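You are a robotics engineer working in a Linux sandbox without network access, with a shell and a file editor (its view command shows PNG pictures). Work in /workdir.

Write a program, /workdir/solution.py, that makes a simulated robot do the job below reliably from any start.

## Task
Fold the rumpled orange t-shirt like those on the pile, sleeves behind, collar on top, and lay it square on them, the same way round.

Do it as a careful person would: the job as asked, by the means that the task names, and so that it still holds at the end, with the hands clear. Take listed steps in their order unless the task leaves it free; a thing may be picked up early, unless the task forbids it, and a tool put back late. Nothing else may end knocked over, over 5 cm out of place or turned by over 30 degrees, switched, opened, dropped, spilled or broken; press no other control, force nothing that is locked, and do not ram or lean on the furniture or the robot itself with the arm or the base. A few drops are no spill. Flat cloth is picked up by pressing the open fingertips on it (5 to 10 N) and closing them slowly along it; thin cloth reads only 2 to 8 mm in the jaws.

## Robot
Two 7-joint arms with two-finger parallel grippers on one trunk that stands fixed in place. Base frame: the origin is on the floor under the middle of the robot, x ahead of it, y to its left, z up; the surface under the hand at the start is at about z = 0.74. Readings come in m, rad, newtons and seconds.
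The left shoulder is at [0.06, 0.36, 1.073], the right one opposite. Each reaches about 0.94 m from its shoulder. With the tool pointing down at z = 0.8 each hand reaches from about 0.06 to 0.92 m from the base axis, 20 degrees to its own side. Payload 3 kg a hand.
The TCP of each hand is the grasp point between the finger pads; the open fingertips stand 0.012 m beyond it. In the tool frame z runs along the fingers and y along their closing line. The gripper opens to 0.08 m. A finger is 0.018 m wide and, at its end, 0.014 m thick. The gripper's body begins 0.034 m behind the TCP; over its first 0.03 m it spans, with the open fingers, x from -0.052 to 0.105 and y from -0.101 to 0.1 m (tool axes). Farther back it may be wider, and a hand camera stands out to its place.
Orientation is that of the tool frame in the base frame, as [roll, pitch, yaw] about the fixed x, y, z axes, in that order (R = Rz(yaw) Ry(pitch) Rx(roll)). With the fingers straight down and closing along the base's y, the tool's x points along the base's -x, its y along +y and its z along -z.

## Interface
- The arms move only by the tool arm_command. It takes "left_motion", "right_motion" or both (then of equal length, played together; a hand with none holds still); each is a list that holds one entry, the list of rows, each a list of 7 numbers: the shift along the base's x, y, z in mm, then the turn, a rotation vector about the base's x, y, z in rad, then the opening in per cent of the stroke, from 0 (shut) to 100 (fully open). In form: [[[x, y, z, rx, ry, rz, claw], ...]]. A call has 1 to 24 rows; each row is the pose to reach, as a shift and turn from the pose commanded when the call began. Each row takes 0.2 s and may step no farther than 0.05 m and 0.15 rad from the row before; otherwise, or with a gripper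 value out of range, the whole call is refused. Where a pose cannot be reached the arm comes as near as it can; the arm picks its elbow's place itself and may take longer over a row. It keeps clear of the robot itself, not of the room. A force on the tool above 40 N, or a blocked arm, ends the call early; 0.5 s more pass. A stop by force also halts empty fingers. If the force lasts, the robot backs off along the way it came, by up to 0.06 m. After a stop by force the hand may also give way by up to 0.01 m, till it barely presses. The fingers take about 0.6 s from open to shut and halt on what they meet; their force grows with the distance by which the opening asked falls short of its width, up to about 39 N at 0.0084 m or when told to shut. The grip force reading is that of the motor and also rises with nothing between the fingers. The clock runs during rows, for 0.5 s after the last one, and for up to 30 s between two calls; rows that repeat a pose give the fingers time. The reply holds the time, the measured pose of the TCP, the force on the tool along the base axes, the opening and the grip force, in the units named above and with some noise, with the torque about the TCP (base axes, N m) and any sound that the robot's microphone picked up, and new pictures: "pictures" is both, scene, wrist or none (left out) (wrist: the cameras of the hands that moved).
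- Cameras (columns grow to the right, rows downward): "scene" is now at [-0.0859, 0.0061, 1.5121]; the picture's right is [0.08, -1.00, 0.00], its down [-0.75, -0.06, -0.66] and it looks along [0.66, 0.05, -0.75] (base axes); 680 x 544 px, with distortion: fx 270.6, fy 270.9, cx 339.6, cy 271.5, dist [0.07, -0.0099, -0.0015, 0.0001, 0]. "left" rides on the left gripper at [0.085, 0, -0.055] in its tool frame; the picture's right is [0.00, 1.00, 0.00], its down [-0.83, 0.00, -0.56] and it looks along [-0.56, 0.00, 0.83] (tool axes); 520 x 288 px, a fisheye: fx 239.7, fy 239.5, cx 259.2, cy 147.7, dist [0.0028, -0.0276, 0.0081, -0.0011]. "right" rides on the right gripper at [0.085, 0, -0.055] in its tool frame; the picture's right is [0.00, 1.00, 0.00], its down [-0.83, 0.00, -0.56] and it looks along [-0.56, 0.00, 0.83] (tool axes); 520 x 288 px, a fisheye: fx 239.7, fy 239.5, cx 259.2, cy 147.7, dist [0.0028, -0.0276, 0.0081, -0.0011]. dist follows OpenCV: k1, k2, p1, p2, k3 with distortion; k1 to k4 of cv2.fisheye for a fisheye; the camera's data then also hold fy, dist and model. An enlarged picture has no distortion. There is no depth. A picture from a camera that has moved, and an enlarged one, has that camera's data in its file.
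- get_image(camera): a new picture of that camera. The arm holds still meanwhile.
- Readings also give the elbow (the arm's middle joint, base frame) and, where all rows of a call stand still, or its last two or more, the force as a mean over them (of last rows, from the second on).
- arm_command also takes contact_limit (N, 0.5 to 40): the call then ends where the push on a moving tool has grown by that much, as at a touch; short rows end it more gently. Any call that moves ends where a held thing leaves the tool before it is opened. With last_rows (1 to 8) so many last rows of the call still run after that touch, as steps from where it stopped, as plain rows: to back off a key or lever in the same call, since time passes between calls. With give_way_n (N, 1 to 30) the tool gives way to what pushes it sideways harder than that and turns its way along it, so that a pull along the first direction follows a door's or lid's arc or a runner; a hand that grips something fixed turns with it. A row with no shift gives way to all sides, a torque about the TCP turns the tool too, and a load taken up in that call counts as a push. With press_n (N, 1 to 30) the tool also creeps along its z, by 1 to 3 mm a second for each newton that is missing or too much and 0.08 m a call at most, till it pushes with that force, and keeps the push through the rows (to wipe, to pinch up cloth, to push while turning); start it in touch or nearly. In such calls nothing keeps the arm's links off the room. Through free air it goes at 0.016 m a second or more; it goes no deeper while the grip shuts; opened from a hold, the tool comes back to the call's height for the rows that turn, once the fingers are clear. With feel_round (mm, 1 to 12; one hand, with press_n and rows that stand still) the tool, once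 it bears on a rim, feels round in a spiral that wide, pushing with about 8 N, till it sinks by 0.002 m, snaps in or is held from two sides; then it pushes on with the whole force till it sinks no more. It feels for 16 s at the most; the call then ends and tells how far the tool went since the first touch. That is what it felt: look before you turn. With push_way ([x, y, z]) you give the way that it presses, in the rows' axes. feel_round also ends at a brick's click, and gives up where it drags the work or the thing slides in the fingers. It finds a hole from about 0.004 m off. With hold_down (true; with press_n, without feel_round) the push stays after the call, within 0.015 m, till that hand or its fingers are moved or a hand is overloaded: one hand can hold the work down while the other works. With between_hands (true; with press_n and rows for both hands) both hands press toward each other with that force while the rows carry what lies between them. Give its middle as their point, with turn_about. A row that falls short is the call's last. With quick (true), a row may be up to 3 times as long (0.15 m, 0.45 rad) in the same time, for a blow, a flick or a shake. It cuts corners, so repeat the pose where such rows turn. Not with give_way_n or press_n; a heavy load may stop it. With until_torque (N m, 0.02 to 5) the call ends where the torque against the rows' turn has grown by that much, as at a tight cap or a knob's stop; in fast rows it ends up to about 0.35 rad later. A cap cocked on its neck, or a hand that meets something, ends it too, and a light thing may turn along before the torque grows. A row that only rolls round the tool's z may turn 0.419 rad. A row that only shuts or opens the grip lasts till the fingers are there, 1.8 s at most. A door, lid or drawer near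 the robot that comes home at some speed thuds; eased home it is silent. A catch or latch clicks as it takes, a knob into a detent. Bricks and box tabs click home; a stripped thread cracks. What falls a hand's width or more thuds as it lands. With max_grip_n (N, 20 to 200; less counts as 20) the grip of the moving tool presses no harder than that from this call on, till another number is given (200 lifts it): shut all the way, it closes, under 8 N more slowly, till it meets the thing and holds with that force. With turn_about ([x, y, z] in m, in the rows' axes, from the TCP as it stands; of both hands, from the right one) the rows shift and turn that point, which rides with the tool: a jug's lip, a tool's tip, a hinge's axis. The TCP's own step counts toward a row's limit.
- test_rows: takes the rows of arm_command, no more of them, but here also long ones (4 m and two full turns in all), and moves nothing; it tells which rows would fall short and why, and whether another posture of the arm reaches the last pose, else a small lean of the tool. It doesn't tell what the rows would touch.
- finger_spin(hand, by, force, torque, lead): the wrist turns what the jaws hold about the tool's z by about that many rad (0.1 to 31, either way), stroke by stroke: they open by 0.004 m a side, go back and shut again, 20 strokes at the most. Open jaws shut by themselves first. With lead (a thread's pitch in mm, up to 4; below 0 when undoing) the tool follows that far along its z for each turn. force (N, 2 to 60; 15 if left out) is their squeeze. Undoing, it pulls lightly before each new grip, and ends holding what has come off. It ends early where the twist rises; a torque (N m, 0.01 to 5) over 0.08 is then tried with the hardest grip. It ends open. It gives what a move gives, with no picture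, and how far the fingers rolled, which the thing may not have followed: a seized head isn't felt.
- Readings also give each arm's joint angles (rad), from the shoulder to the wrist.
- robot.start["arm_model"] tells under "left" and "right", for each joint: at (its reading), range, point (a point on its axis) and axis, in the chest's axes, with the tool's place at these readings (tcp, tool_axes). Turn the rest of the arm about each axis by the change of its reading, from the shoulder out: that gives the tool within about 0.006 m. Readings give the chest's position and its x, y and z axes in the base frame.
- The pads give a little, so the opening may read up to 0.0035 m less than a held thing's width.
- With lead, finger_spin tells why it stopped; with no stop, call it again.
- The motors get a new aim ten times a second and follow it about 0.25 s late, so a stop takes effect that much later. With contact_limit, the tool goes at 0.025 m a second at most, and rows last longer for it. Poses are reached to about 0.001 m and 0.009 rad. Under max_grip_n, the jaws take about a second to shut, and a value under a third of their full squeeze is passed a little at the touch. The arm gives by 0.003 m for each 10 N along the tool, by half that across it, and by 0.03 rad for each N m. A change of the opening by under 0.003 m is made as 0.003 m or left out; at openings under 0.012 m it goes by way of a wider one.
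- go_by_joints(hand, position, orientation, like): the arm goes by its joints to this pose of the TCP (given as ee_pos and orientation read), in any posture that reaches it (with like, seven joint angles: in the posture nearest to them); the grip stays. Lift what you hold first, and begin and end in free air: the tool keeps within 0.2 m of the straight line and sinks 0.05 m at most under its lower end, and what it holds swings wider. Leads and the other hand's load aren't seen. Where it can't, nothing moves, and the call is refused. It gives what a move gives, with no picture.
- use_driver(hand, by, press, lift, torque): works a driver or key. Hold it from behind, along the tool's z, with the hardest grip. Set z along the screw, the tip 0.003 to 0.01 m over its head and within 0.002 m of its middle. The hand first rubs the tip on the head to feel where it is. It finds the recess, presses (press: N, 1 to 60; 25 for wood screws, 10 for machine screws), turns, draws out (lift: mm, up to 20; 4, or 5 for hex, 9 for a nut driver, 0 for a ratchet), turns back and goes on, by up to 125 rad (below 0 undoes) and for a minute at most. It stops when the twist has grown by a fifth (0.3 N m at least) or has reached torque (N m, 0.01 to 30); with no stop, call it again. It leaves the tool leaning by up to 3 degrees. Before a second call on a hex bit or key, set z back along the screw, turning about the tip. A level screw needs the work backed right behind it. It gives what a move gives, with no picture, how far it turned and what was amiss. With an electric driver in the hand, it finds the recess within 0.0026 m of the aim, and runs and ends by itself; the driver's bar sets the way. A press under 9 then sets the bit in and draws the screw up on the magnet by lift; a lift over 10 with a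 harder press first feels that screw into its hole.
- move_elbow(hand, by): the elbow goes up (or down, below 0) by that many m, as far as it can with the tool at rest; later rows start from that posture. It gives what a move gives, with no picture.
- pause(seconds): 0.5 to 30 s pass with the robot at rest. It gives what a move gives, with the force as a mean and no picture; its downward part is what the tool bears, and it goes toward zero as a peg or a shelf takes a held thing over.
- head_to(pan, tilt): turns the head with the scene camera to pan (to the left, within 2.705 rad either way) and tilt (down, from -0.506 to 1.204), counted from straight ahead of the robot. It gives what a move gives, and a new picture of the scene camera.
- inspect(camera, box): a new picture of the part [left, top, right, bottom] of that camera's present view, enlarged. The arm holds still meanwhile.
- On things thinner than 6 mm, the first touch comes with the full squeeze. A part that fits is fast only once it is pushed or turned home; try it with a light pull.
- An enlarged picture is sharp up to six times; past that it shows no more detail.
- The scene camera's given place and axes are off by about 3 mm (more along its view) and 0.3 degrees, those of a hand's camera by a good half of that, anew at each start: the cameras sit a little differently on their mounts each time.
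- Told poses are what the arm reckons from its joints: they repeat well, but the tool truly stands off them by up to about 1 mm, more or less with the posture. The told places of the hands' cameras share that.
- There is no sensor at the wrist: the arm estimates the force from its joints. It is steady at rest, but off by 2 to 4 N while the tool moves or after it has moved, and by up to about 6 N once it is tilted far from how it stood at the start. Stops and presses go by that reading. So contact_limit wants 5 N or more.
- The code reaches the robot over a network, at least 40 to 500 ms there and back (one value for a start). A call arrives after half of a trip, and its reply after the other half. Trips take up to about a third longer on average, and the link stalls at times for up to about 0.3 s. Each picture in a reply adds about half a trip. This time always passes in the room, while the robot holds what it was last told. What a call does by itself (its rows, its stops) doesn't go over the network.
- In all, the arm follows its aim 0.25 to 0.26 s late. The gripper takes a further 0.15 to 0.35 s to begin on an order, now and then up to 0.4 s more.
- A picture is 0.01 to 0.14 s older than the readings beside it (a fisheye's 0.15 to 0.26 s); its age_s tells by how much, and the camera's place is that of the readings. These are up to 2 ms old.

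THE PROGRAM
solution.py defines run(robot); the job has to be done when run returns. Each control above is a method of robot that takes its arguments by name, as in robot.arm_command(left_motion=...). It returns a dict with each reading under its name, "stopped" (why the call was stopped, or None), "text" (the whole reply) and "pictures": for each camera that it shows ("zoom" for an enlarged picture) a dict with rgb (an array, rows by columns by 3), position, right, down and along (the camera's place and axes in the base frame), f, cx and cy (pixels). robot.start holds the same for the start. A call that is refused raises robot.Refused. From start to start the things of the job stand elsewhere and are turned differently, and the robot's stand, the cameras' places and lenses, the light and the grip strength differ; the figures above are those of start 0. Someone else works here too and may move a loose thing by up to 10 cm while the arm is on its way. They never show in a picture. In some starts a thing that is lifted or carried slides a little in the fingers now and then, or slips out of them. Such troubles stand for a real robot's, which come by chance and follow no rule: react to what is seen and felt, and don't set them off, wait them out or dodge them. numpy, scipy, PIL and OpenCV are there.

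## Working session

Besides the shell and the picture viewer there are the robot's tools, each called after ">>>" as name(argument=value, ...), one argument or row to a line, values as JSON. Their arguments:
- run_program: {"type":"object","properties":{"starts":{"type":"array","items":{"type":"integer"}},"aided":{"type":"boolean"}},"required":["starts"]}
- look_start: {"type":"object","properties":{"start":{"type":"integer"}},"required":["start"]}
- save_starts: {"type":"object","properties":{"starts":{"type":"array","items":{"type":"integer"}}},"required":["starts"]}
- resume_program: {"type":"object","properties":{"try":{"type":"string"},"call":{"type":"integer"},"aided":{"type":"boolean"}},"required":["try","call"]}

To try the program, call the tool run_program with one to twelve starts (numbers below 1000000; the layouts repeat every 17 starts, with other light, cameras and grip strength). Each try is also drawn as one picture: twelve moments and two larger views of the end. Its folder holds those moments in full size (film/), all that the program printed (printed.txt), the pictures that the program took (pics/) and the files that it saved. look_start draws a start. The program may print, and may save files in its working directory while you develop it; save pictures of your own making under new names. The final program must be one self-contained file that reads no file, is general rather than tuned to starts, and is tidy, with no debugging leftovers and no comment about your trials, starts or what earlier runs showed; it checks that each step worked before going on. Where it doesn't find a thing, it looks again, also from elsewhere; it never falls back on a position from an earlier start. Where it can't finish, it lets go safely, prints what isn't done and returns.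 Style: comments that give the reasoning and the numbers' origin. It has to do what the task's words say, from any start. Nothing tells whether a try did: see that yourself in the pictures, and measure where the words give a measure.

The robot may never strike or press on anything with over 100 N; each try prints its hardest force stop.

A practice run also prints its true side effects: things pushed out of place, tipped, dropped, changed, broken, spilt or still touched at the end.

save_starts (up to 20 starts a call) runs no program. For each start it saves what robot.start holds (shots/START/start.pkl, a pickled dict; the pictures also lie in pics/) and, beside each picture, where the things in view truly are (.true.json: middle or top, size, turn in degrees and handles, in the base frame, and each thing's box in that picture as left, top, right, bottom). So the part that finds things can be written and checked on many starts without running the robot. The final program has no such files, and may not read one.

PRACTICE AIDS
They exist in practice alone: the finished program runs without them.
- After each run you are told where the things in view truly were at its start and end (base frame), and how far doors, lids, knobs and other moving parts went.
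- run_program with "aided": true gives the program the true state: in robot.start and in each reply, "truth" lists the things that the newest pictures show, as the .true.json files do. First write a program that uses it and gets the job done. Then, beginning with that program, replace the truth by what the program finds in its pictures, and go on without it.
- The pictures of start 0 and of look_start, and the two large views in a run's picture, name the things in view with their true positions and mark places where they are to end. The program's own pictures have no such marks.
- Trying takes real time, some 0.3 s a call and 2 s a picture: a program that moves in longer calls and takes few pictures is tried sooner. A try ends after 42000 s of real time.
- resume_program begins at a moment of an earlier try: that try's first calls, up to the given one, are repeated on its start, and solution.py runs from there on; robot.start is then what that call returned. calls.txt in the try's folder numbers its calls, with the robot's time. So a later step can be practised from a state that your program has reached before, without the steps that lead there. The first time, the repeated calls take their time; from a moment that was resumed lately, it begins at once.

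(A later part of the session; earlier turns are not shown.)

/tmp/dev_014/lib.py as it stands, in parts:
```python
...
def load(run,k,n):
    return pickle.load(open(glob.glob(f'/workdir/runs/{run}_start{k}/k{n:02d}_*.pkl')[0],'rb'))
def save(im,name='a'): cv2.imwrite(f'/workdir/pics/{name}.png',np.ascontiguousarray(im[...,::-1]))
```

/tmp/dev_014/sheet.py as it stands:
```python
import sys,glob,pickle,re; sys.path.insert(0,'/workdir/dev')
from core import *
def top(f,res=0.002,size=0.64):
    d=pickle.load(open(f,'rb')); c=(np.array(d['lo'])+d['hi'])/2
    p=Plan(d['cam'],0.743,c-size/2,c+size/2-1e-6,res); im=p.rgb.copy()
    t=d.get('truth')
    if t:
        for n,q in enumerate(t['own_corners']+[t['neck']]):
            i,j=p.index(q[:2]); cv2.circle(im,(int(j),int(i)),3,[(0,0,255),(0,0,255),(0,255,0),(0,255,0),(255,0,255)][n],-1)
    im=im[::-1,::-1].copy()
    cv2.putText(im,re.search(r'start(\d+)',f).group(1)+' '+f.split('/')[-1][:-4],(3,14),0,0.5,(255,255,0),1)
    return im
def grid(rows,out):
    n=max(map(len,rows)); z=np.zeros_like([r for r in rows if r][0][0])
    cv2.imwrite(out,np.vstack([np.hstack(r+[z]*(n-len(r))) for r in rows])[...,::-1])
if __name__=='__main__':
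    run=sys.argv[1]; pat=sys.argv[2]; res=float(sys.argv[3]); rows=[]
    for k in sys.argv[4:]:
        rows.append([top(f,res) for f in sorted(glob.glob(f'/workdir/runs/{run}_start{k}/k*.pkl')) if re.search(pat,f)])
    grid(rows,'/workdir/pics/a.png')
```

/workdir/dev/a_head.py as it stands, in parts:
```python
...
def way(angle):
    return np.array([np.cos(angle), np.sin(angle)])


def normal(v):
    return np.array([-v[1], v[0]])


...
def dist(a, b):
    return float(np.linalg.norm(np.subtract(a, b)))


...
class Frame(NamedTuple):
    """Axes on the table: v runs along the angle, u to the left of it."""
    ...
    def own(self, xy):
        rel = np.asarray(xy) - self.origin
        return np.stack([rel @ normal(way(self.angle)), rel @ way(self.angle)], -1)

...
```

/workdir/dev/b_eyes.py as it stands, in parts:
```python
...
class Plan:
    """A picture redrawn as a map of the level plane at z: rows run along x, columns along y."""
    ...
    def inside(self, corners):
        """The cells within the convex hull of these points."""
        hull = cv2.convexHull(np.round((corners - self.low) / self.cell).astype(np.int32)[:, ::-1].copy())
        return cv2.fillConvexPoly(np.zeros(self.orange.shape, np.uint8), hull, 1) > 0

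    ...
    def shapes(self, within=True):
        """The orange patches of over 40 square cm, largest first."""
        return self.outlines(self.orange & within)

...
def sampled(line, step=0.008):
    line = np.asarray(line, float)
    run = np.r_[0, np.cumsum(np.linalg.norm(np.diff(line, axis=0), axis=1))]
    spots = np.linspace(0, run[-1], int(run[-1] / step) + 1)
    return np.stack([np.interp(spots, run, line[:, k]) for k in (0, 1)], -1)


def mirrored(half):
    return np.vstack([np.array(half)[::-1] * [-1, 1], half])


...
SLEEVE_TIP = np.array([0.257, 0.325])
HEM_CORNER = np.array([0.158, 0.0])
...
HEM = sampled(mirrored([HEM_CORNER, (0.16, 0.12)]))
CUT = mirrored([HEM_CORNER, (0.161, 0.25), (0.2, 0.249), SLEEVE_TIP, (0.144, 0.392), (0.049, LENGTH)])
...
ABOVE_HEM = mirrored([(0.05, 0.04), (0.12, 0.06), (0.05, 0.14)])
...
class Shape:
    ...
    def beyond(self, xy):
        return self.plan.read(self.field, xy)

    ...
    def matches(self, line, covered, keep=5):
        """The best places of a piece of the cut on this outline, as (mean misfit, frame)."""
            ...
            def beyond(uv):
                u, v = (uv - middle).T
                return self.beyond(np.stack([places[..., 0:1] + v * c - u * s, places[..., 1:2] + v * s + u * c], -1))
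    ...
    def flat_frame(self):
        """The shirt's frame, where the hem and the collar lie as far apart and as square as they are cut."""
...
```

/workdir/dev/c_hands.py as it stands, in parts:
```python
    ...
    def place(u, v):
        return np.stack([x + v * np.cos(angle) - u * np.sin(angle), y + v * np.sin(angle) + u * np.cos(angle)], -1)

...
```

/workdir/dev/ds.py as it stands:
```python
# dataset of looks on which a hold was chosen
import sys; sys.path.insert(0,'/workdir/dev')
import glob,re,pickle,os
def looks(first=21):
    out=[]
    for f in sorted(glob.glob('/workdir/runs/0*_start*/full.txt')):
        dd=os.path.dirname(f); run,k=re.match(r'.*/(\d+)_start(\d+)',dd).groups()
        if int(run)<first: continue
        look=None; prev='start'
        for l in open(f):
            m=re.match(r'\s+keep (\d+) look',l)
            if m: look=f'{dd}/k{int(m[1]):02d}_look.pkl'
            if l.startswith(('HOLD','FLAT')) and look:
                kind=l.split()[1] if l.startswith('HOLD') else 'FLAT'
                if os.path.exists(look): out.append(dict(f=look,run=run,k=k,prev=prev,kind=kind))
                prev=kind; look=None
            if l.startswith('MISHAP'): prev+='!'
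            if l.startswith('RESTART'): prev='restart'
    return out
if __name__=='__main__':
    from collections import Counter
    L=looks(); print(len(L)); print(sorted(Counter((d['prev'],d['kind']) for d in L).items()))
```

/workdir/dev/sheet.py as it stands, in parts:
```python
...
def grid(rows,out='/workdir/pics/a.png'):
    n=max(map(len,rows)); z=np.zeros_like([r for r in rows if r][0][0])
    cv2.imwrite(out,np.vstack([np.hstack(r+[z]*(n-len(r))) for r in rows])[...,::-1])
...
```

View /workdir/pics/a.png

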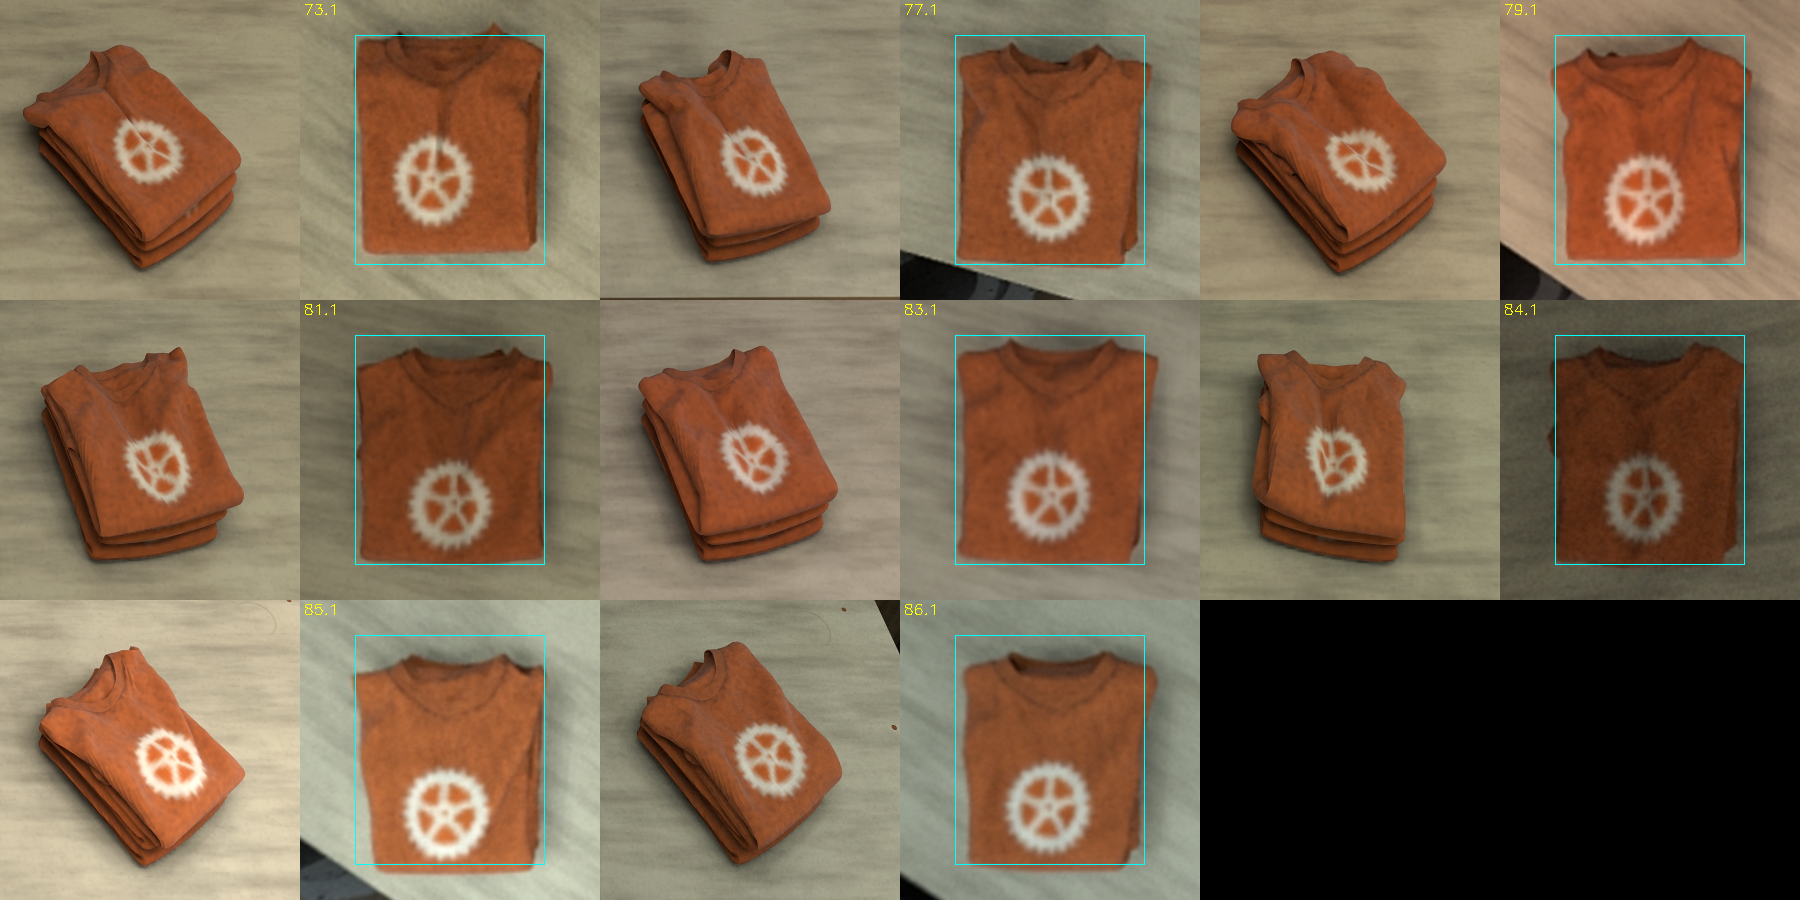

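```bash
cd /workdir; cat dev/t12.py dev/lib.py; python3 dev/t12.py 034 035 036 037 | cut -c1-200
```

```text
import sys,glob,re
for run in sys.argv[1:]:
  for d in sorted(glob.glob(f'/workdir/runs/{run}_start*')):
    L=open(d+'/full.txt').read().split('\n'); th=''; n=0; s=''; want=False
    for i,l in enumerate(L):
        if 'thickness' in l: th=re.sub(r"[{}':a-z]",'',l.split('}')[0]).strip()
        if l.startswith('lift'):
            n+=1; s=f"{d.split('/')[-1]}.{n} {l} th {th}"; want=True
            for m in L[i:i+12]:
                if m.startswith('['): s+=' | gaps '+' '.join(re.findall(r'gap=([\d.]+)',m)); break
        if l.startswith('lower end'): s+=' | '+l[10:]
        if l.startswith('laid') and want: print(s,'| sh',l.split('shading')[1] if 'shading' in l else ''); want=False
# offline access to the current program's perception
import os,sys,pickle,glob,re
os.chdir('/tmp/w')
src=''.join(open('/workdir/dev/'+f).read() for f in ('a_head.py','log.py','b_eyes.py','c_hands.py','d_job.py'))
exec(src,globals())
def DEV(*a):
    if VERBOSE: print(*a)
VERBOSE=True
def load(run,k,n):
    return pickle.load(open(glob.glob(f'/workdir/runs/{run}_start{k}/k{n:02d}_*.pkl')[0],'rb'))
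def save(im,name='a'): cv2.imwrite(f'/workdir/pics/{name}.png',np.ascontiguousarray(im[...,::-1]))
034_start20.1 lift 0.076 -0.073 0.195 -0.005 [0.0022, 0.004] th 3.8,  3.8 | gaps 0.0022 0.0035 | -0.01 width 0.146 z 0.019 | -0.005 width 0.143 z 0.018 | sh 
034_start21.1 lift 0.062 -0.076 0.2 -0.03 [0.0023, 0.0023] th 3.0 | gaps 0.0023 0.0019 | -0.008 width 0.099 z 0.036 | -0.006 width 0.1 z 0.037 | sh 
034_start28.1 lift 0.062 -0.073 0.198 -0.033 [0.002, 0.0023] th 3.2,  3.0 | gaps 0.002 0.0023 | -0.046 width 0.137 z 0.006 | -0.04 width 0.133 z 0.013 | sh 
034_start35.1 lift 0.062 -0.073 0.192 -0.018 [0.0023, 0.0023] th 3.4 | gaps 0.0023 0.0023 | -0.014 width 0.128 z -0.016 | -0.01 width 0.12 z -0.011 | sh 
034_start41.1 lift 0.081 -0.07 0.205 -0.022 [0.0041, 0.0067] th 3.7,  3.5 | gaps 0.004 0.0035 | -0.01 width 0.145 z 0.046 | -0.007 width 0.142 z 0.053 | sh 
034_start42.1 lift 0.077 -0.065 0.199 0.004 [0.006, 0.0024] th 3.8,  3.9 | gaps 0.0033 0.0024 | -0.0 width 0.129 z 0.05 | -0.0 width 0.127 z 0.051 | sh 
034_start46.1 lift 0.076 -0.066 0.197 -0.01 [0.0022, 0.0066] th 4.0,  4.0 | gaps 0.0022 0.0035 | -0.026 width 0.144 z 0.05 | -0.019 width 0.134 z 0.054 | sh 
034_start49.1 lift 0.081 -0.066 0.205 -0.012 [0.003, 0.0065] th 4.2,  3.7 | gaps 0.003 0.0018 | -0.008 width 0.145 z 0.019 | -0.005 width 0.141 z 0.02 | sh 
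035_start51.1 lift 0.074 -0.075 0.187 -0.02 [0.003, 0.0068] th 3.8,  3.7 | gaps 0.0027 0.003 | -0.021 width 0.147 z 0.039 | -0.012 width 0.141 z 0.033 | sh  0.039 0.027
035_start52.1 lift 0.075 -0.061 0.193 -0.006 [0.002, 0.0053] th 4.0,  3.6 | gaps 0.002 0.0024 | -0.015 width 0.14 z 0.029 | -0.011 width 0.134 z 0.028 | sh  0.035 0.028
035_start53.1 lift 0.084 -0.065 0.212 -0.019 [0.0023, 0.003] th 3.8,  4.3 | gaps 0.0023 0.0026 | -0.012 width 0.131 z 0.052 | -0.008 width 0.131 z 0.056 | sh  0.026 0.028
035_start53.2 lift 0.083 -0.066 0.211 -0.008 [0.0023, 0.0036] th 4.2,  4.2 | gaps 0.0023 0.0033 | -0.012 width 0.148 z 0.058 | -0.009 width 0.146 z 0.063 | sh  0.035 0.028
035_start55.1 lift 0.076 -0.068 0.196 -0.001 [0.0065, 0.0065] th 4.0 | gaps 0.0025 0.0036 | -0.005 width 0.119 z 0.052 | -0.002 width 0.119 z 0.06 | sh  0.044 0.027
035_start55.2 lift 0.078 -0.066 0.201 -0.002 [0.0025, 0.0029] th 3.7,  4.0 | gaps 0.0025 0.0025 | 0.013 width 0.143 z 0.053 | 0.008 width 0.143 z 0.058 | sh  0.037 0.027
035_start56.1 lift 0.077 -0.069 0.197 -0.024 [0.0022, 0.0075] th 3.8,  3.6 | gaps 0.0022 0.0037 | -0.008 width 0.138 z 0.035 | -0.004 width 0.136 z 0.041 | sh  0.034 0.029
035_start57.1 lift 0.076 -0.071 0.196 -0.022 [0.0044, 0.0065] th 3.8,  4.2 | gaps 0.0041 0.0041 | -0.0 width 0.136 z 0.041 | 0.001 width 0.134 z 0.038 | sh  0.029 0.028
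035_start58.1 lift 0.081 -0.063 0.205 0.041 [0.0023, 0.0039] th 3.7,  3.8 | gaps 0.0023 0.0035 | -0.028 width 0.154 z 0.049 | -0.021 width 0.145 z 0.049 | sh  0.027 0.03
035_start58.2 lift 0.075 -0.064 0.195 0.002 [0.0039, 0.0031] th 4.1 | gaps 0.0035 0.0031 | 0.003 width 0.148 z 0.047 | 0.001 width 0.146 z 0.048 | sh  0.063 0.03
035_start61.1 lift 0.079 -0.07 0.201 0.012 [0.0029, 0.0029] th 4.2,  3.5 | gaps 0.0024 0.0026 | -0.011 width 0.151 z 0.035 | -0.008 width 0.144 z 0.034 | sh  0.07 0.029
035_start61.2 lift 0.074 -0.074 0.186 0.013 [0.0022, 0.0066] th 4.2,  3.4 | gaps 0.0022 0.0057 | 0.002 width 0.147 z -0.015 | -0.0 width 0.152 z -0.006 | sh  0.063 0.029
035_start64.1 lift 0.077 -0.066 0.199 0.013 [0.002, 0.002] th 4.2,  4.2 | gaps 0.002 0.002 | -0.036 width 0.181 z 0.011 | -0.026 width 0.169 z 0.01 | sh  0.029 0.028
035_start65.1 lift 0.079 -0.065 0.201 0.005 [0.0025, 0.0029] th 3.6,  4.0 | gaps 0.0022 0.0029 | -0.015 width 0.142 z 0.033 | -0.009 width 0.138 z 0.039 | sh  0.031 0.028
035_start67.1 lift 0.077 -0.065 0.198 -0.041 [0.0065, 0.0065] th 3.9,  3.8 | gaps 0.0025 0.0021 | -0.002 width 0.136 z -0.012 | 0.002 width 0.137 z -0.011 | sh  0.038 0.027
035_start74.1 lift 0.078 -0.071 0.2 -0.005 [0.0023, 0.0038] th 4.2,  4.0 | gaps 0.0023 0.0034 | -0.018 width 0.14 z 0.031 | -0.012 width 0.133 z 0.036 | sh  0.029 0.029
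036_start59.1 lift 0.097 -0.069 0.225 -0.037 [0.0075, 0.0036] th 3.9,  3.4 | gaps 0.0036 0.0032 | -0.008 width 0.166 z 0.058 | -0.007 width 0.167 z 0.067 | sh  0.039 0.029
036_start60.1 lift 0.09 -0.063 0.211 -0.004 [0.0065, 0.0061] th 4.0,  3.8 | gaps 0.0063 0.0055 | -0.012 width 0.15 z 0.064 | -0.012 width 0.156 z 0.071 | sh  0.04 0.028
036_start63.1 lift 0.097 -0.064 0.227 -0.03 [0.0045, 0.0063] th 3.1,  4.5 | gaps 0.0043 0.0032 | -0.002 width 0.177 z 0.049 | -0.0 width 0.177 z 0.052 | sh  0.03 0.026
036_start68.1 lift 0.094 -0.061 0.22 -0.005 [0.0073, 0.004] th 3.9,  3.5 | gaps 0.0026 0.0036 | 0.003 width 0.149 z 0.061 | 0.001 width 0.146 z 0.06 | sh  0.033 0.027
036_start69.1 lift 0.095 -0.056 0.221 0.0 [0.0071, 0.0053] th 4.0,  3.8 | gaps 0.0026 0.0049 | -0.02 width 0.143 z 0.061 | -0.016 width 0.139 z 0.068 | sh  0.04 0.027
036_start70.1 lift 0.096 -0.064 0.224 -0.042 [0.005, 0.0047] th 3.6,  4.0 | gaps 0.0049 0.0046 | -0.008 width 0.143 z 0.078 | -0.003 width 0.145 z 0.078 | sh  0.034 0.027
036_start71.1 lift 0.09 -0.064 0.212 -0.039 [0.0061, 0.0045] th 3.5,  3.3 | gaps 0.005 0.0043 | -0.007 width 0.18 z 0.065 | -0.003 width 0.18 z 0.067 | sh  0.058 0.027
036_start72.1 lift 0.087 -0.06 0.206 0.023 [0.0025, 0.004] th 4.1,  3.6 | gaps 0.0025 0.0038 | -0.007 width 0.144 z 0.05 | -0.004 width 0.141 z 0.054 | sh  0.036 0.027
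036_start75.1 lift 0.09 -0.063 0.211 0.023 [0.0059, 0.0047] th 3.6,  4.1 | gaps 0.0031 0.0043 | 0.011 width 0.154 z 0.053 | 0.004 width 0.155 z 0.063 | sh  0.031 0.028
037_start73.1 lift 0.074 -0.066 0.189 -0.005 [0.0043, 0.0065] th 3.7,  3.5 | gaps 0.004 0.0047 | 0.002 width 0.139 z 0.064 | 0.001 width 0.139 z 0.067 | sh  0.038 0.029
037_start76.1 lift 0.079 -0.065 0.202 -0.002 [0.0036, 0.0039] th 3.9,  3.8 | gaps 0.0025 0.0039 | -0.003 width 0.143 z 0.04 | -0.002 width 0.142 z 0.046 | sh  0.031 0.028
037_start77.1 lift 0.076 -0.064 0.196 0.017 [0.0043, 0.004] th 3.4,  3.9 | gaps 0.0043 0.004 | 0.006 width 0.128 z 0.045 | 0.003 width 0.126 z 0.054 | sh  0.039 0.029
037_start79.1 lift 0.078 -0.066 0.2 0.041 [0.0041, 0.0043] th 3.4,  3.8 | gaps 0.0022 0.0043 | -0.003 width 0.146 z 0.044 | -0.0 width 0.143 z 0.048 | sh  0.034 0.027
037_start80.1 lift 0.079 -0.059 0.202 -0.011 [0.0027, 0.0042] th 4.1,  3.8 | gaps 0.0027 0.004 | -0.005 width 0.124 z 0.043 | -0.002 width 0.123 z 0.049 | sh  0.031 0.028
037_start81.1 lift 0.082 -0.07 0.208 -0.024 [0.0022, 0.0062] th 3.9,  4.4 | gaps 0.0022 0.0036 | -0.0 width 0.156 z 0.06 | 0.0 width 0.157 z 0.062 | sh  0.036 0.029
037_start83.1 lift 0.078 -0.073 0.2 -0.001 [0.0028, 0.0032] th 3.8,  3.9 | gaps 0.0024 0.003 | -0.009 width 0.153 z 0.045 | -0.007 width 0.145 z 0.053 | sh  0.064 0.028
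037_start84.1 lift 0.076 -0.07 0.197 -0.013 [0.0037, 0.0048] th 3.8,  3.2 | gaps 0.0031 0.0044 | -0.003 width 0.123 z 0.051 | -0.001 width 0.119 z 0.052 | sh  0.042 0.031
037_start85.1 lift 0.077 -0.063 0.198 0.008 [0.0026, 0.0036] th 4.7,  2.9 | gaps 0.0024 0.0036 | -0.009 width 0.123 z 0.041 | -0.007 width 0.122 z 0.042 | sh  0.044 0.026
037_start86.1 lift 0.075 -0.072 0.195 0.004 [0.0029, 0.0031] th 3.8,  4.0 | gaps 0.0024 0.0029 | -0.009 width 0.135 z 0.054 | -0.007 width 0.133 z 0.06 | sh  0.032 0.027
037_start87.1 lift 0.074 -0.068 0.186 0.007 [0.0036, 0.0044] th 3.9,  4.4 | gaps 0.0029 0.0044 | -0.005 width 0.15 z 0.049 | -0.004 width 0.149 z 0.056 | sh  0.045 0.027
```

```bash
cd /workdir; cat > dev/t19.py <<'E'
import glob,re
from collections import Counter
C=Counter()
for f in sorted(glob.glob('/workdir/runs/0[23]*_start*/full.txt')):
    L=[l for l in open(f) if not l.startswith('      T')]
    for i,l in enumerate(L):
        if 'thickness' in l:
            rows=[m for m in L[i+1:i+8] if m.startswith('[')]
            if not rows: continue
            for h,g,gf in re.findall(r'\| (\w) \[.*?gap=([\d.]+) g=([\d.]+)',rows[0]):
                g=float(g); C[round(g*2000)/2]+=1
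                if 0.0004<g<0.002:
                    nxt=[re.findall(r'\| '+h+r' \[.*?gap=([\d.]+) g=([\d.]+)',m) for m in rows[1:4]]
                    print(f.split('/')[-2],h,g,gf,nxt,[m.strip()[:30] for m in L[i+1:i+7] if not m.startswith('[')])
print(sorted(C.items()))
E
python3 dev/t19.py | cut -c1-230 | tail -40
```

```text
030_start34 l 0.0019 29.6 [[('0.0019', '30.1')], [('0.0019', '29.6')], [('0.0019', '29.5')]] ['keep 4 look [([0.529, -0.428],']
030_start40 l 0.0019 32.5 [[('0.0019', '32.7')], [('0.0019', '32.8')], [('0.0019', '32.2')]] ['keep 4 look [([0.465, -0.196],']
030_start42 l 0.0019 30.1 [[('0.0019', '30.0')], [('0.0019', '29.6')], [('0.0019', '29.6')]] ['lift 0.074 -0.071 -0.005 [0.00', 'keep 13 look [([0.545, -0.3], ', 'lower end 0.002 width 0.093 z ']
034_start46 l 0.0015 28.3 [[('0.0015', '28.2')], [('0.0015', '27.7')], [('0.0015', '28.5')]] ['keep 4 look [([0.525, -0.298],']
035_start65 l 0.0018 25.6 [[('0.0018', '26.0')], [('0.0018', '25.1')], [('0.0018', '25.4')]] ['keep 4 look [([0.458, -0.356],']
037_start76 l 0.0017 27.4 [[('0.0017', '26.9')], [('0.0017', '27.6')], [('0.0017', '27.2')]] []
037_start82 l 0.0015 1.2 [[('0.0015', '1.5')], [('0.0', '29.6')], [('0.037', '0.1')]] ['lift 0.074 -0.068 0.192 -0.01 ', "RESTART the cloth isn't in the"]
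037_start86 l 0.0019 19.0 [[('0.0019', '18.4')], [('0.0019', '19.1')], [('0.0019', '18.6')]] ['keep 6 look [([0.411, -0.374],']
037_start86 r 0.0019 38.3 [[('0.0019', '38.0')], [('0.0019', '37.6')], [('0.0019', '37.9')]] ['keep 27 look [([0.411, -0.374]']
[(0.0, 19), (0.5, 1), (1.5, 3), (2.0, 68), (2.5, 271), (3.0, 272), (3.5, 191), (4.0, 119), (4.5, 50), (5.0, 27), (5.5, 29), (6.0, 49), (6.5, 55), (7.0, 29), (7.5, 21), (8.0, 11), (8.5, 5), (9.0, 2), (12.0, 1), (14.5, 1), (18.0, 1)
```

```bash
cd /workdir; cat > dev/t20.py <<'E'
# cache shapes of all looks
import sys; sys.path.insert(0,'/workdir/dev')
from lib import *
import lib
from ds import looks
def shape_of(d):
    p=pickle.load(open(d['f'],'rb'))
    plan=Plan(p['cam'],0.743,p['lo'],np.array(p['hi'])+1e-4)
    w=True
    if p.get('pile'):
        xy,yaw,_=p['pile'][0]; c=Frame(np.array(xy),math.radians(yaw+90)).place(mirrored([(1,1),(1,-1)])*[.105,.122])
        eye=p['cam']['position']; cast=eye[:2]+(c-eye[:2])*(eye[2]-.743)/(eye[2]-.777); w=~plan.inside(np.vstack([c,cast]))
    return plan.shapes(w)[0],p
E
cat > dev/t21.py <<'E'
from t20 import *
import time
lib.VERBOSE=False
L=[d for d in looks() if d['prev'] in('ends','sleeves') and d['kind'] in('sleeves','rope')]
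# where do the true outlines of the sleeve lie? use flat states
F=[d for d in looks(34) if d['kind']=='FLAT']
im=np.full((700,800,3),255,np.uint8)
for d in F:
    s,p=shape_of(d); fr=s.flat_frame()
    if fr is None: continue
    uv=fr.own(s.rim)
    for u,v in uv: im[int(650-v*1200),int(400+u*1200)]=(200,0,0)
    for q in p['truth']['own_corners']:
        u,v=fr.own(np.array(q[:2])); cv2.circle(im,(int(400+u*1200),int(650-v*1200)),2,(0,160,0),-1)
cv2.polylines(im,[np.c_[400+CUT[:,0]*1200,650-CUT[:,1]*1200].astype(np.int32)],True,(0,0,255),1)
save(im)
p=pickle.load(open(F[0]['f'],'rb')); s,_=shape_of(F[0]); print(s.flat_frame().own(np.array(p['truth']['own_corners'])[:,:2]).round(3))
E
cd dev; python3 t21.py
```

```text
[[-0.157  0.008]
 [ 0.148  0.007]
 [ 0.16   0.281]
 [-0.167  0.317]]
```

View /workdir/pics/a.png

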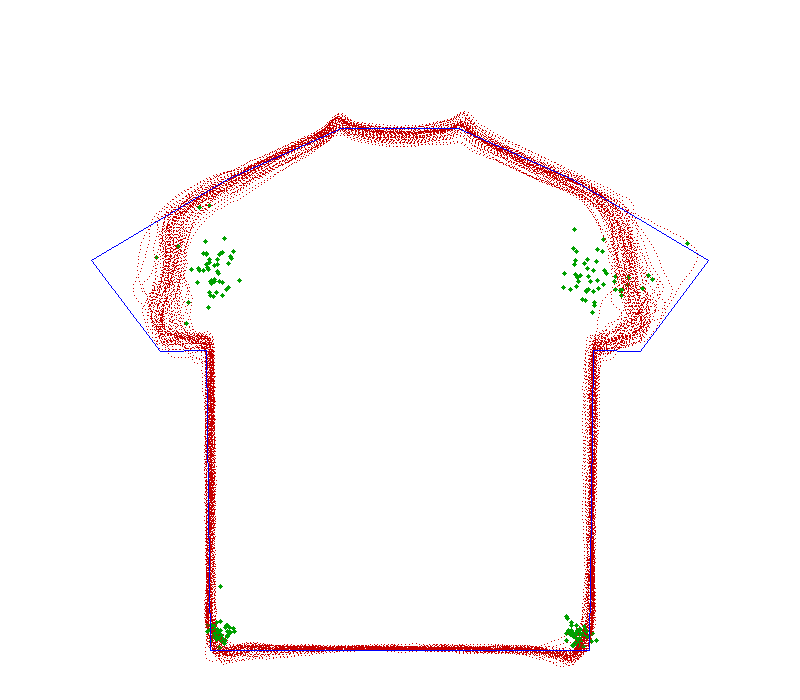

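```bash
cd /workdir/dev; cat > t22.py <<'E'
from t20 import *
import time
lib.VERBOSE=False
L=[d for d in looks() if d['prev'] in('ends','sleeves') and d['kind'] in('sleeves','rope')]
CUFF=sampled([(0.17,0.252),(0.2,0.249),SLEEVE_TIP,(0.144,0.392),(0.08,0.414)],0.006)
IN=np.array([(0.2,0.3),(0.22,0.32),(0.15,0.35),(0.12,0.3),(0.08,0.37)])
tiles=[];N=180
for d in L:
    s,p=shape_of(d); t0=time.time()
    c=sorted([(m,f,sg) for sg in(1,-1) for m,f in s.matches(CUFF*[sg,1],IN*[sg,1],2)],key=lambda x:x[0])
    m,f,sg=c[0]
    tip=f.place(SLEEVE_TIP*[sg,1]); T=np.array(p['truth']['own_corners'])[:,:2]
    e=np.linalg.norm(T[2:]-tip,axis=1); 
    fel=s.tip(-sg*normal(way(f.angle))).xy; e2=dist(fel,T[2+1-np.argmin(e)])
    pl=s.plan; c0=s.centre; v=Plan(p['cam'],.743,c0-.33,c0+.33-1e-6,.66/N); im=v.rgb.copy()
    px=lambda q:((np.atleast_2d(q)-v.low)/v.cell)[:,::-1].astype(np.int32)
    cv2.polylines(im,[px(f.place(CUFF*[sg,1]))],False,(0,255,255),1)
    for q in T[2:]: cv2.circle(im,tuple(map(int,px(q)[0])),2,(0,255,0),-1)
    cv2.circle(im,tuple(map(int,px(fel)[0])),4,(255,255,0),1)
    im=im[::-1,::-1].copy(); cv2.putText(im,f"{m*1000:.1f} e{e.min()*1000:.0f} d{dist(fel,tip)*1000:.0f} f{e2*1000:.0f}",(2,12),0,.42,(255,255,0),1)
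    tiles.append((m,im))
tiles=[t for _,t in sorted(tiles,key=lambda x:x[0])]
from sheet import grid
grid([tiles[i:i+11] for i in range(0,len(tiles),11)])
E
python3 t22.py
```

```text
(no output)
```

View /workdir/pics/a.png

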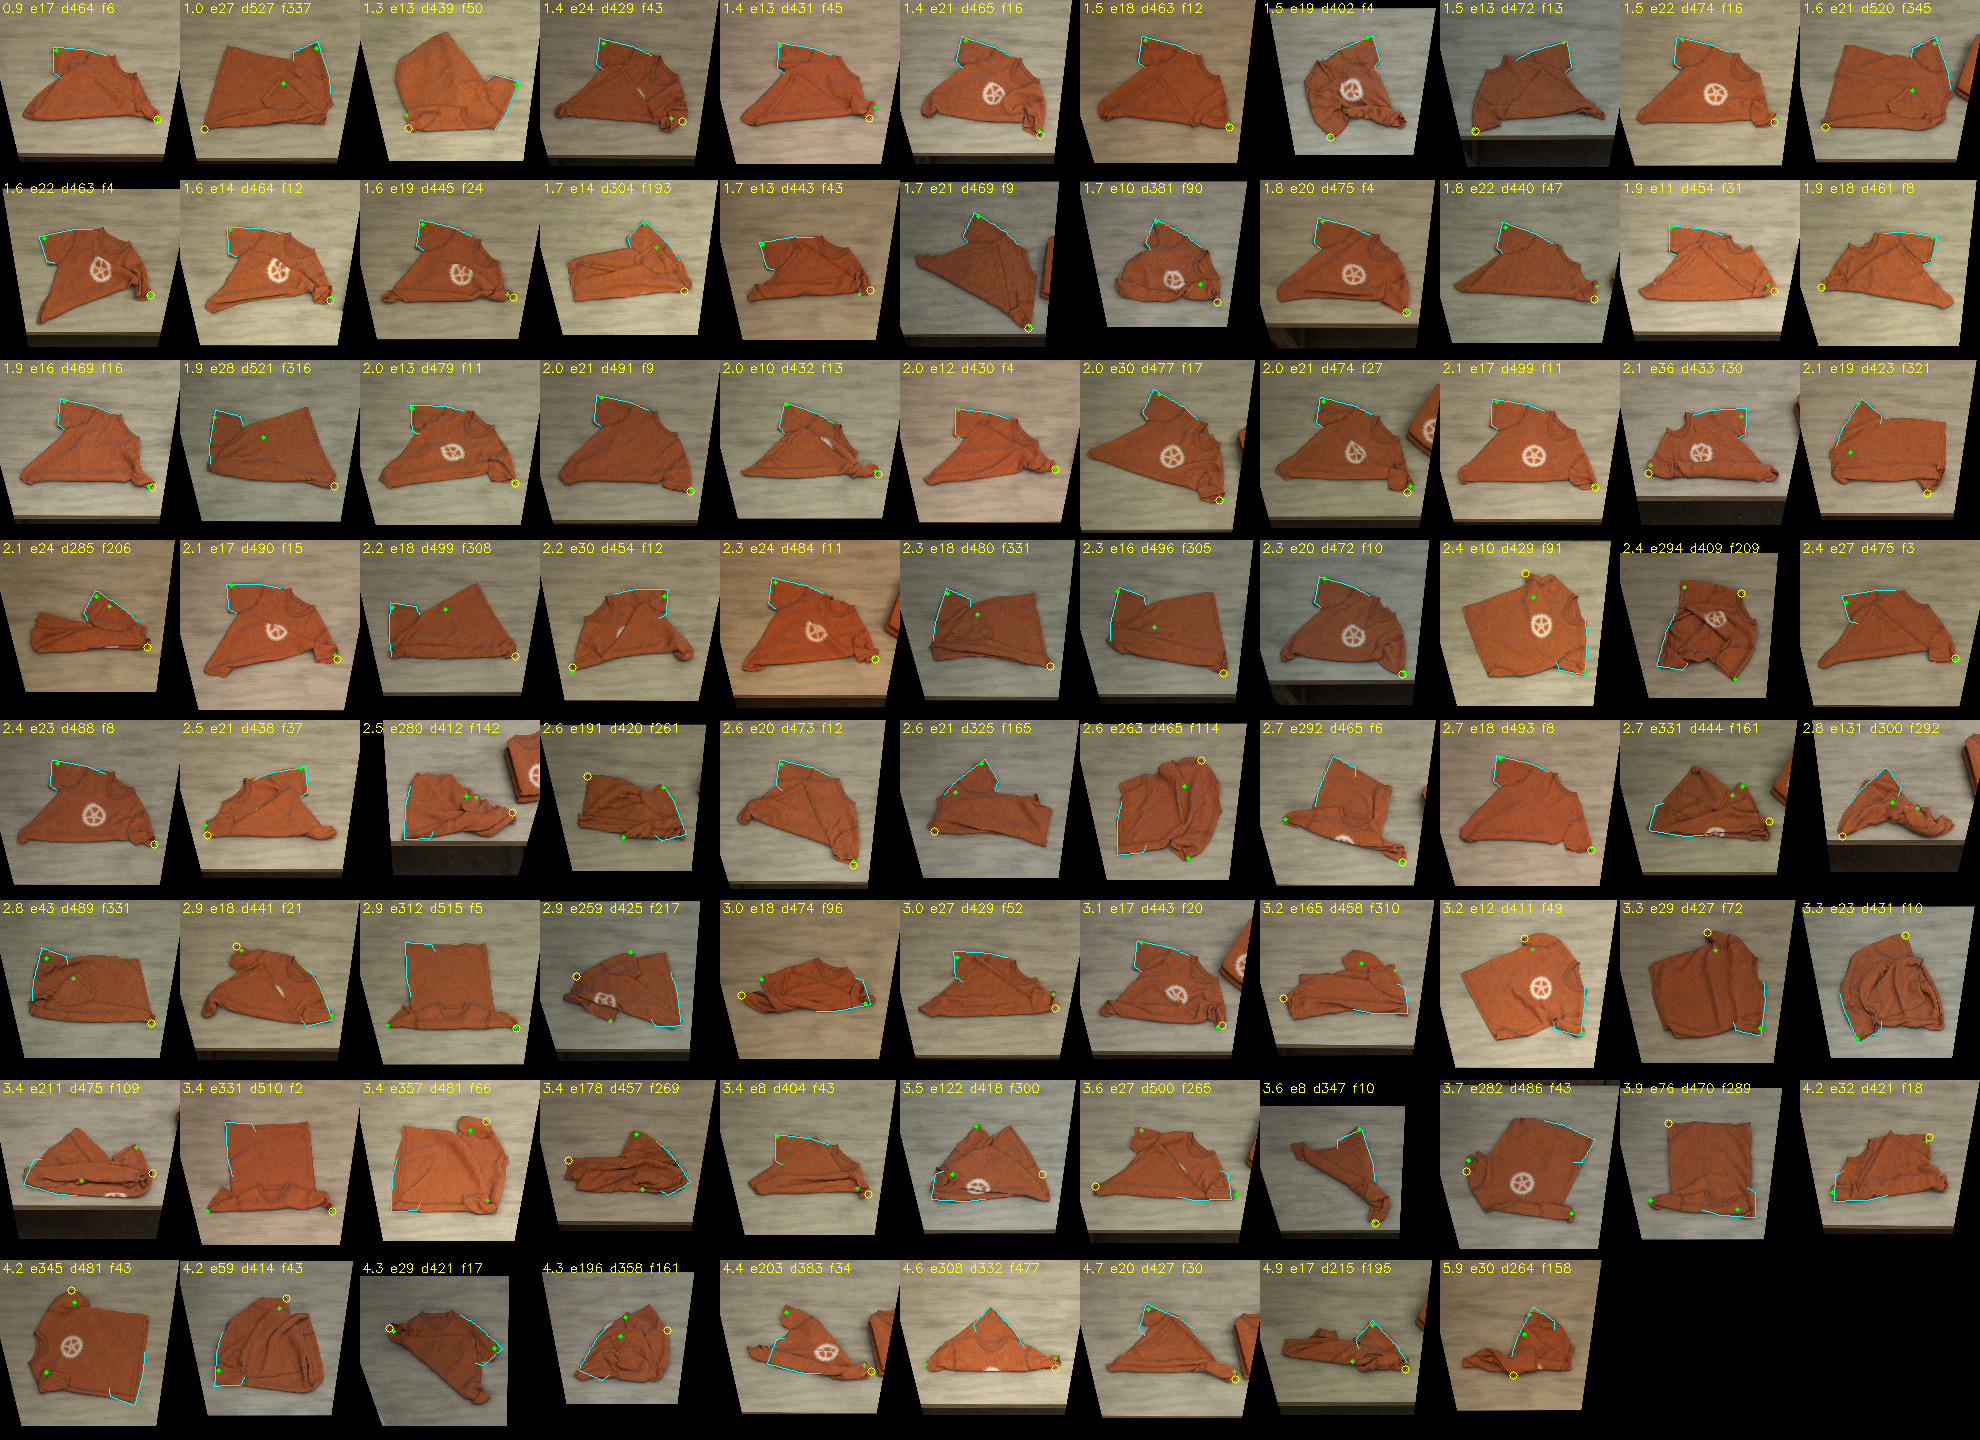

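```bash
cd /workdir/dev; cat > t23.py <<'E'
from t20 import *
lib.VERBOSE=False
L=[d for d in looks() if d['prev'] not in('start',) and d['kind']!='FLAT']
CUFF=sampled([(0.17,0.252),(0.2,0.249),SLEEVE_TIP,(0.144,0.392),(0.08,0.414)],0.006)
IN=np.array([(0.2,0.3),(0.22,0.32),(0.15,0.35),(0.12,0.3),(0.08,0.37)])
R=[]
for d in L:
    s,p=shape_of(d)
    if not p.get('truth'): continue
    T=np.array(p['truth']['own_corners'])[:,:2]
    sl=[(m,sg,np.linalg.norm(T[2:]-f.place(SLEEVE_TIP*[sg,1]),axis=1).min(),s.beyond(f.place(np.array([(0.185,0.235),(0.185,0.225),(0.19,0.215)])*[sg,1])),dist(s.tip(-sg*normal(way(f.angle))).xy,f.place(SLEEVE_TIP*[sg,1]))) for sg in(1,-1) for m,f in s.matches(CUFF*[sg,1],IN*[sg,1],3)]
    hm=[(m,max(np.linalg.norm(T[:2]-f.place(HEM_CORNER*[sg,1]),axis=1).min() for sg in(1,-1)),s.beyond(f.place(mirrored([(0.18,0.02),(0.18,0.045)]))),f.angle) for m,f in s.matches(HEM,ABOVE_HEM)]
    R.append((d,sl,hm))
pickle.dump(R,open('/tmp/w/R.pkl','wb'))
E
time python3 t23.py; cat > t24.py <<'E'
import pickle,numpy as np
R=pickle.load(open('/tmp/w/R.pkl','rb'))
print(len(R))
for bare in(False,True):
  for th in(.003,.0036,.0042,.005,.006,.007):
    t=f=0; 
    for d,sl,hm in R:
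        c=[h for h in hm if h[0]<th and (not bare or h[2].min()>0)]
        if c: t+=c[0][1]<.05; f+=c[0][1]>=.05
    print('hem',bare,th,t,f)
print([(d['run'],d['f'][-20:],d['prev'],round(c[0][0]*1000,1),round(c[0][1],3)) for d,sl,hm in R for c in [[h for h in hm if h[0]<.005 and h[2].min()>0]] if c and c[0][1]>=.05])
print([(d['run'],d['f'][-20:],d['prev'],d['kind'],round(c[0][0]*1000,1),round(c[0][1],3)) for d,sl,hm in R for c in [[h for h in hm if h[0]<.007 and h[2].min()>0]] if c and c[0][1]<.05 and c[0][0]>.0038])
for b in(None,0,1,2):
  for th in(.0024,.003,.0036,.0042):
    t=f=0
    for d,sl,hm in R:
        if d['kind']=='hem' or d['prev']=='rope': continue
        c=sorted([s for s in sl if s[0]<th and (b is None or s[3][b]>0.002)],key=lambda s:s[0])
        if c: t+=c[0][2]<.05; f+=c[0][2]>=.05
    print('sleeve',b,th,t,f,sum(d['kind']!='hem' and d['prev']!='rope' for d,_,_ in R))
E
python3 t24.py
```

```text
343
hem False 0.003 102 3
hem False 0.0036 108 6
hem False 0.0042 110 8
hem False 0.005 113 10
hem False 0.006 114 14
hem False 0.007 115 32
hem True 0.003 102 3
hem True 0.0036 108 6
hem True 0.0042 110 8
hem True 0.005 113 10
hem True 0.006 114 12
hem True 0.007 115 17
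[('024', 'start18/k22_look.pkl', 'sleeves', 3.7, np.float64(0.319)), ('030', 'start37/k06_look.pkl', 'sleeves', 3.5, np.float64(0.306)), ('030', 'start37/k14_look.pkl', 'sleeves', 4.1, np.float64(0.051)), ('030', 'start40/k05_look.pkl', 'ends', 2.8, np.float64(0.318)), ('030', 'start40/k06_look.pkl', 'hem', 2.7, np.float64(0.311)), ('036', 'start66/k06_look.pkl', 'sleeves', 2.8, np.float64(0.311)), ('037', 'start73/k08_look.pkl', 'sleeves', 3.5, np.float64(0.053)), ('037', 'start77/k21_look.pkl', 'restart', 5.0, np.float64(0.257)), ('037', 'start87/k26_look.pkl', 'sleeves', 3.4, np.float64(0.313)), ('037', 'start87/k27_look.pkl', 'hem', 4.9, np.float64(0.318))]
[('034', 'start36/k06_look.pkl', 'sleeves', 'sleeves', 4.8, np.float64(0.021)), ('035', 'start61/k27_look.pkl', 'ends', 'sleeves', 4.3, np.float64(0.024)), ('036', 'start62/k14_look.pkl', 'hem', 'hem', 3.9, np.float64(0.018)), ('037', 'start85/k05_look.pkl', 'ends', 'sleeves', 5.5, np.float64(0.015)), ('037', 'start85/k07_look.pkl', 'sleeves', 'rope', 4.6, np.float64(0.037)), ('037', 'start86/k29_look.pkl', 'ends', 'sleeves', 7.0, np.float64(0.019))]
sleeve None 0.0024 44 2 122
sleeve None 0.003 52 11 122
sleeve None 0.0036 60 27 122
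sleeve None 0.0042 60 39 122
sleeve 0 0.0024 41 2 122
sleeve 0 0.003 46 6 122
sleeve 0 0.0036 52 14 122
sleeve 0 0.0042 55 19 122
sleeve 1 0.0024 41 2 122
sleeve 1 0.003 46 10 122
sleeve 1 0.0036 52 22 122
sleeve 1 0.0042 55 26 122
sleeve 2 0.0024 42 2 122
sleeve 2 0.003 48 11 122
sleeve 2 0.0036 55 27 122
sleeve 2 0.0042 58 38 122
real	1m7.302s
user	1m5.407s
sys	0m1.376s
```

```bash
cd /workdir/dev; cat > t25.py <<'E'
from t20 import *
lib.VERBOSE=False
from sheet import grid
tiles=[];N=300
for f in ['024_start18/k22','030_start37/k06','030_start40/k05','030_start40/k06','036_start66/k06','037_start87/k26','037_start87/k27','037_start85/k05']:
    s,p=shape_of(dict(f='/workdir/runs/'+f+'_look.pkl')); c0=s.centre; v=Plan(p['cam'],.743,c0-.33,c0+.33-1e-6,.66/N); im=v.rgb.copy()
    px=lambda q:((np.atleast_2d(q)-v.low)/v.cell)[:,::-1].astype(np.int32)
    M=s.matches(HEM,ABOVE_HEM)
    for (m,fr),c in zip(M[:3],[(0,255,255),(255,255,0),(0,0,255)]): cv2.polylines(im,[px(fr.place(HEM))],False,c,1)
    im=im[::-1,::-1].copy(); cv2.putText(im,f+' '+' '.join(f'{m*1000:.1f}' for m,_ in M[:3]),(2,12),0,.42,(255,255,0),1); tiles.append(im)
grid([tiles[:4],tiles[4:]])
E
python3 t25.py
```

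```text
(no output)
```

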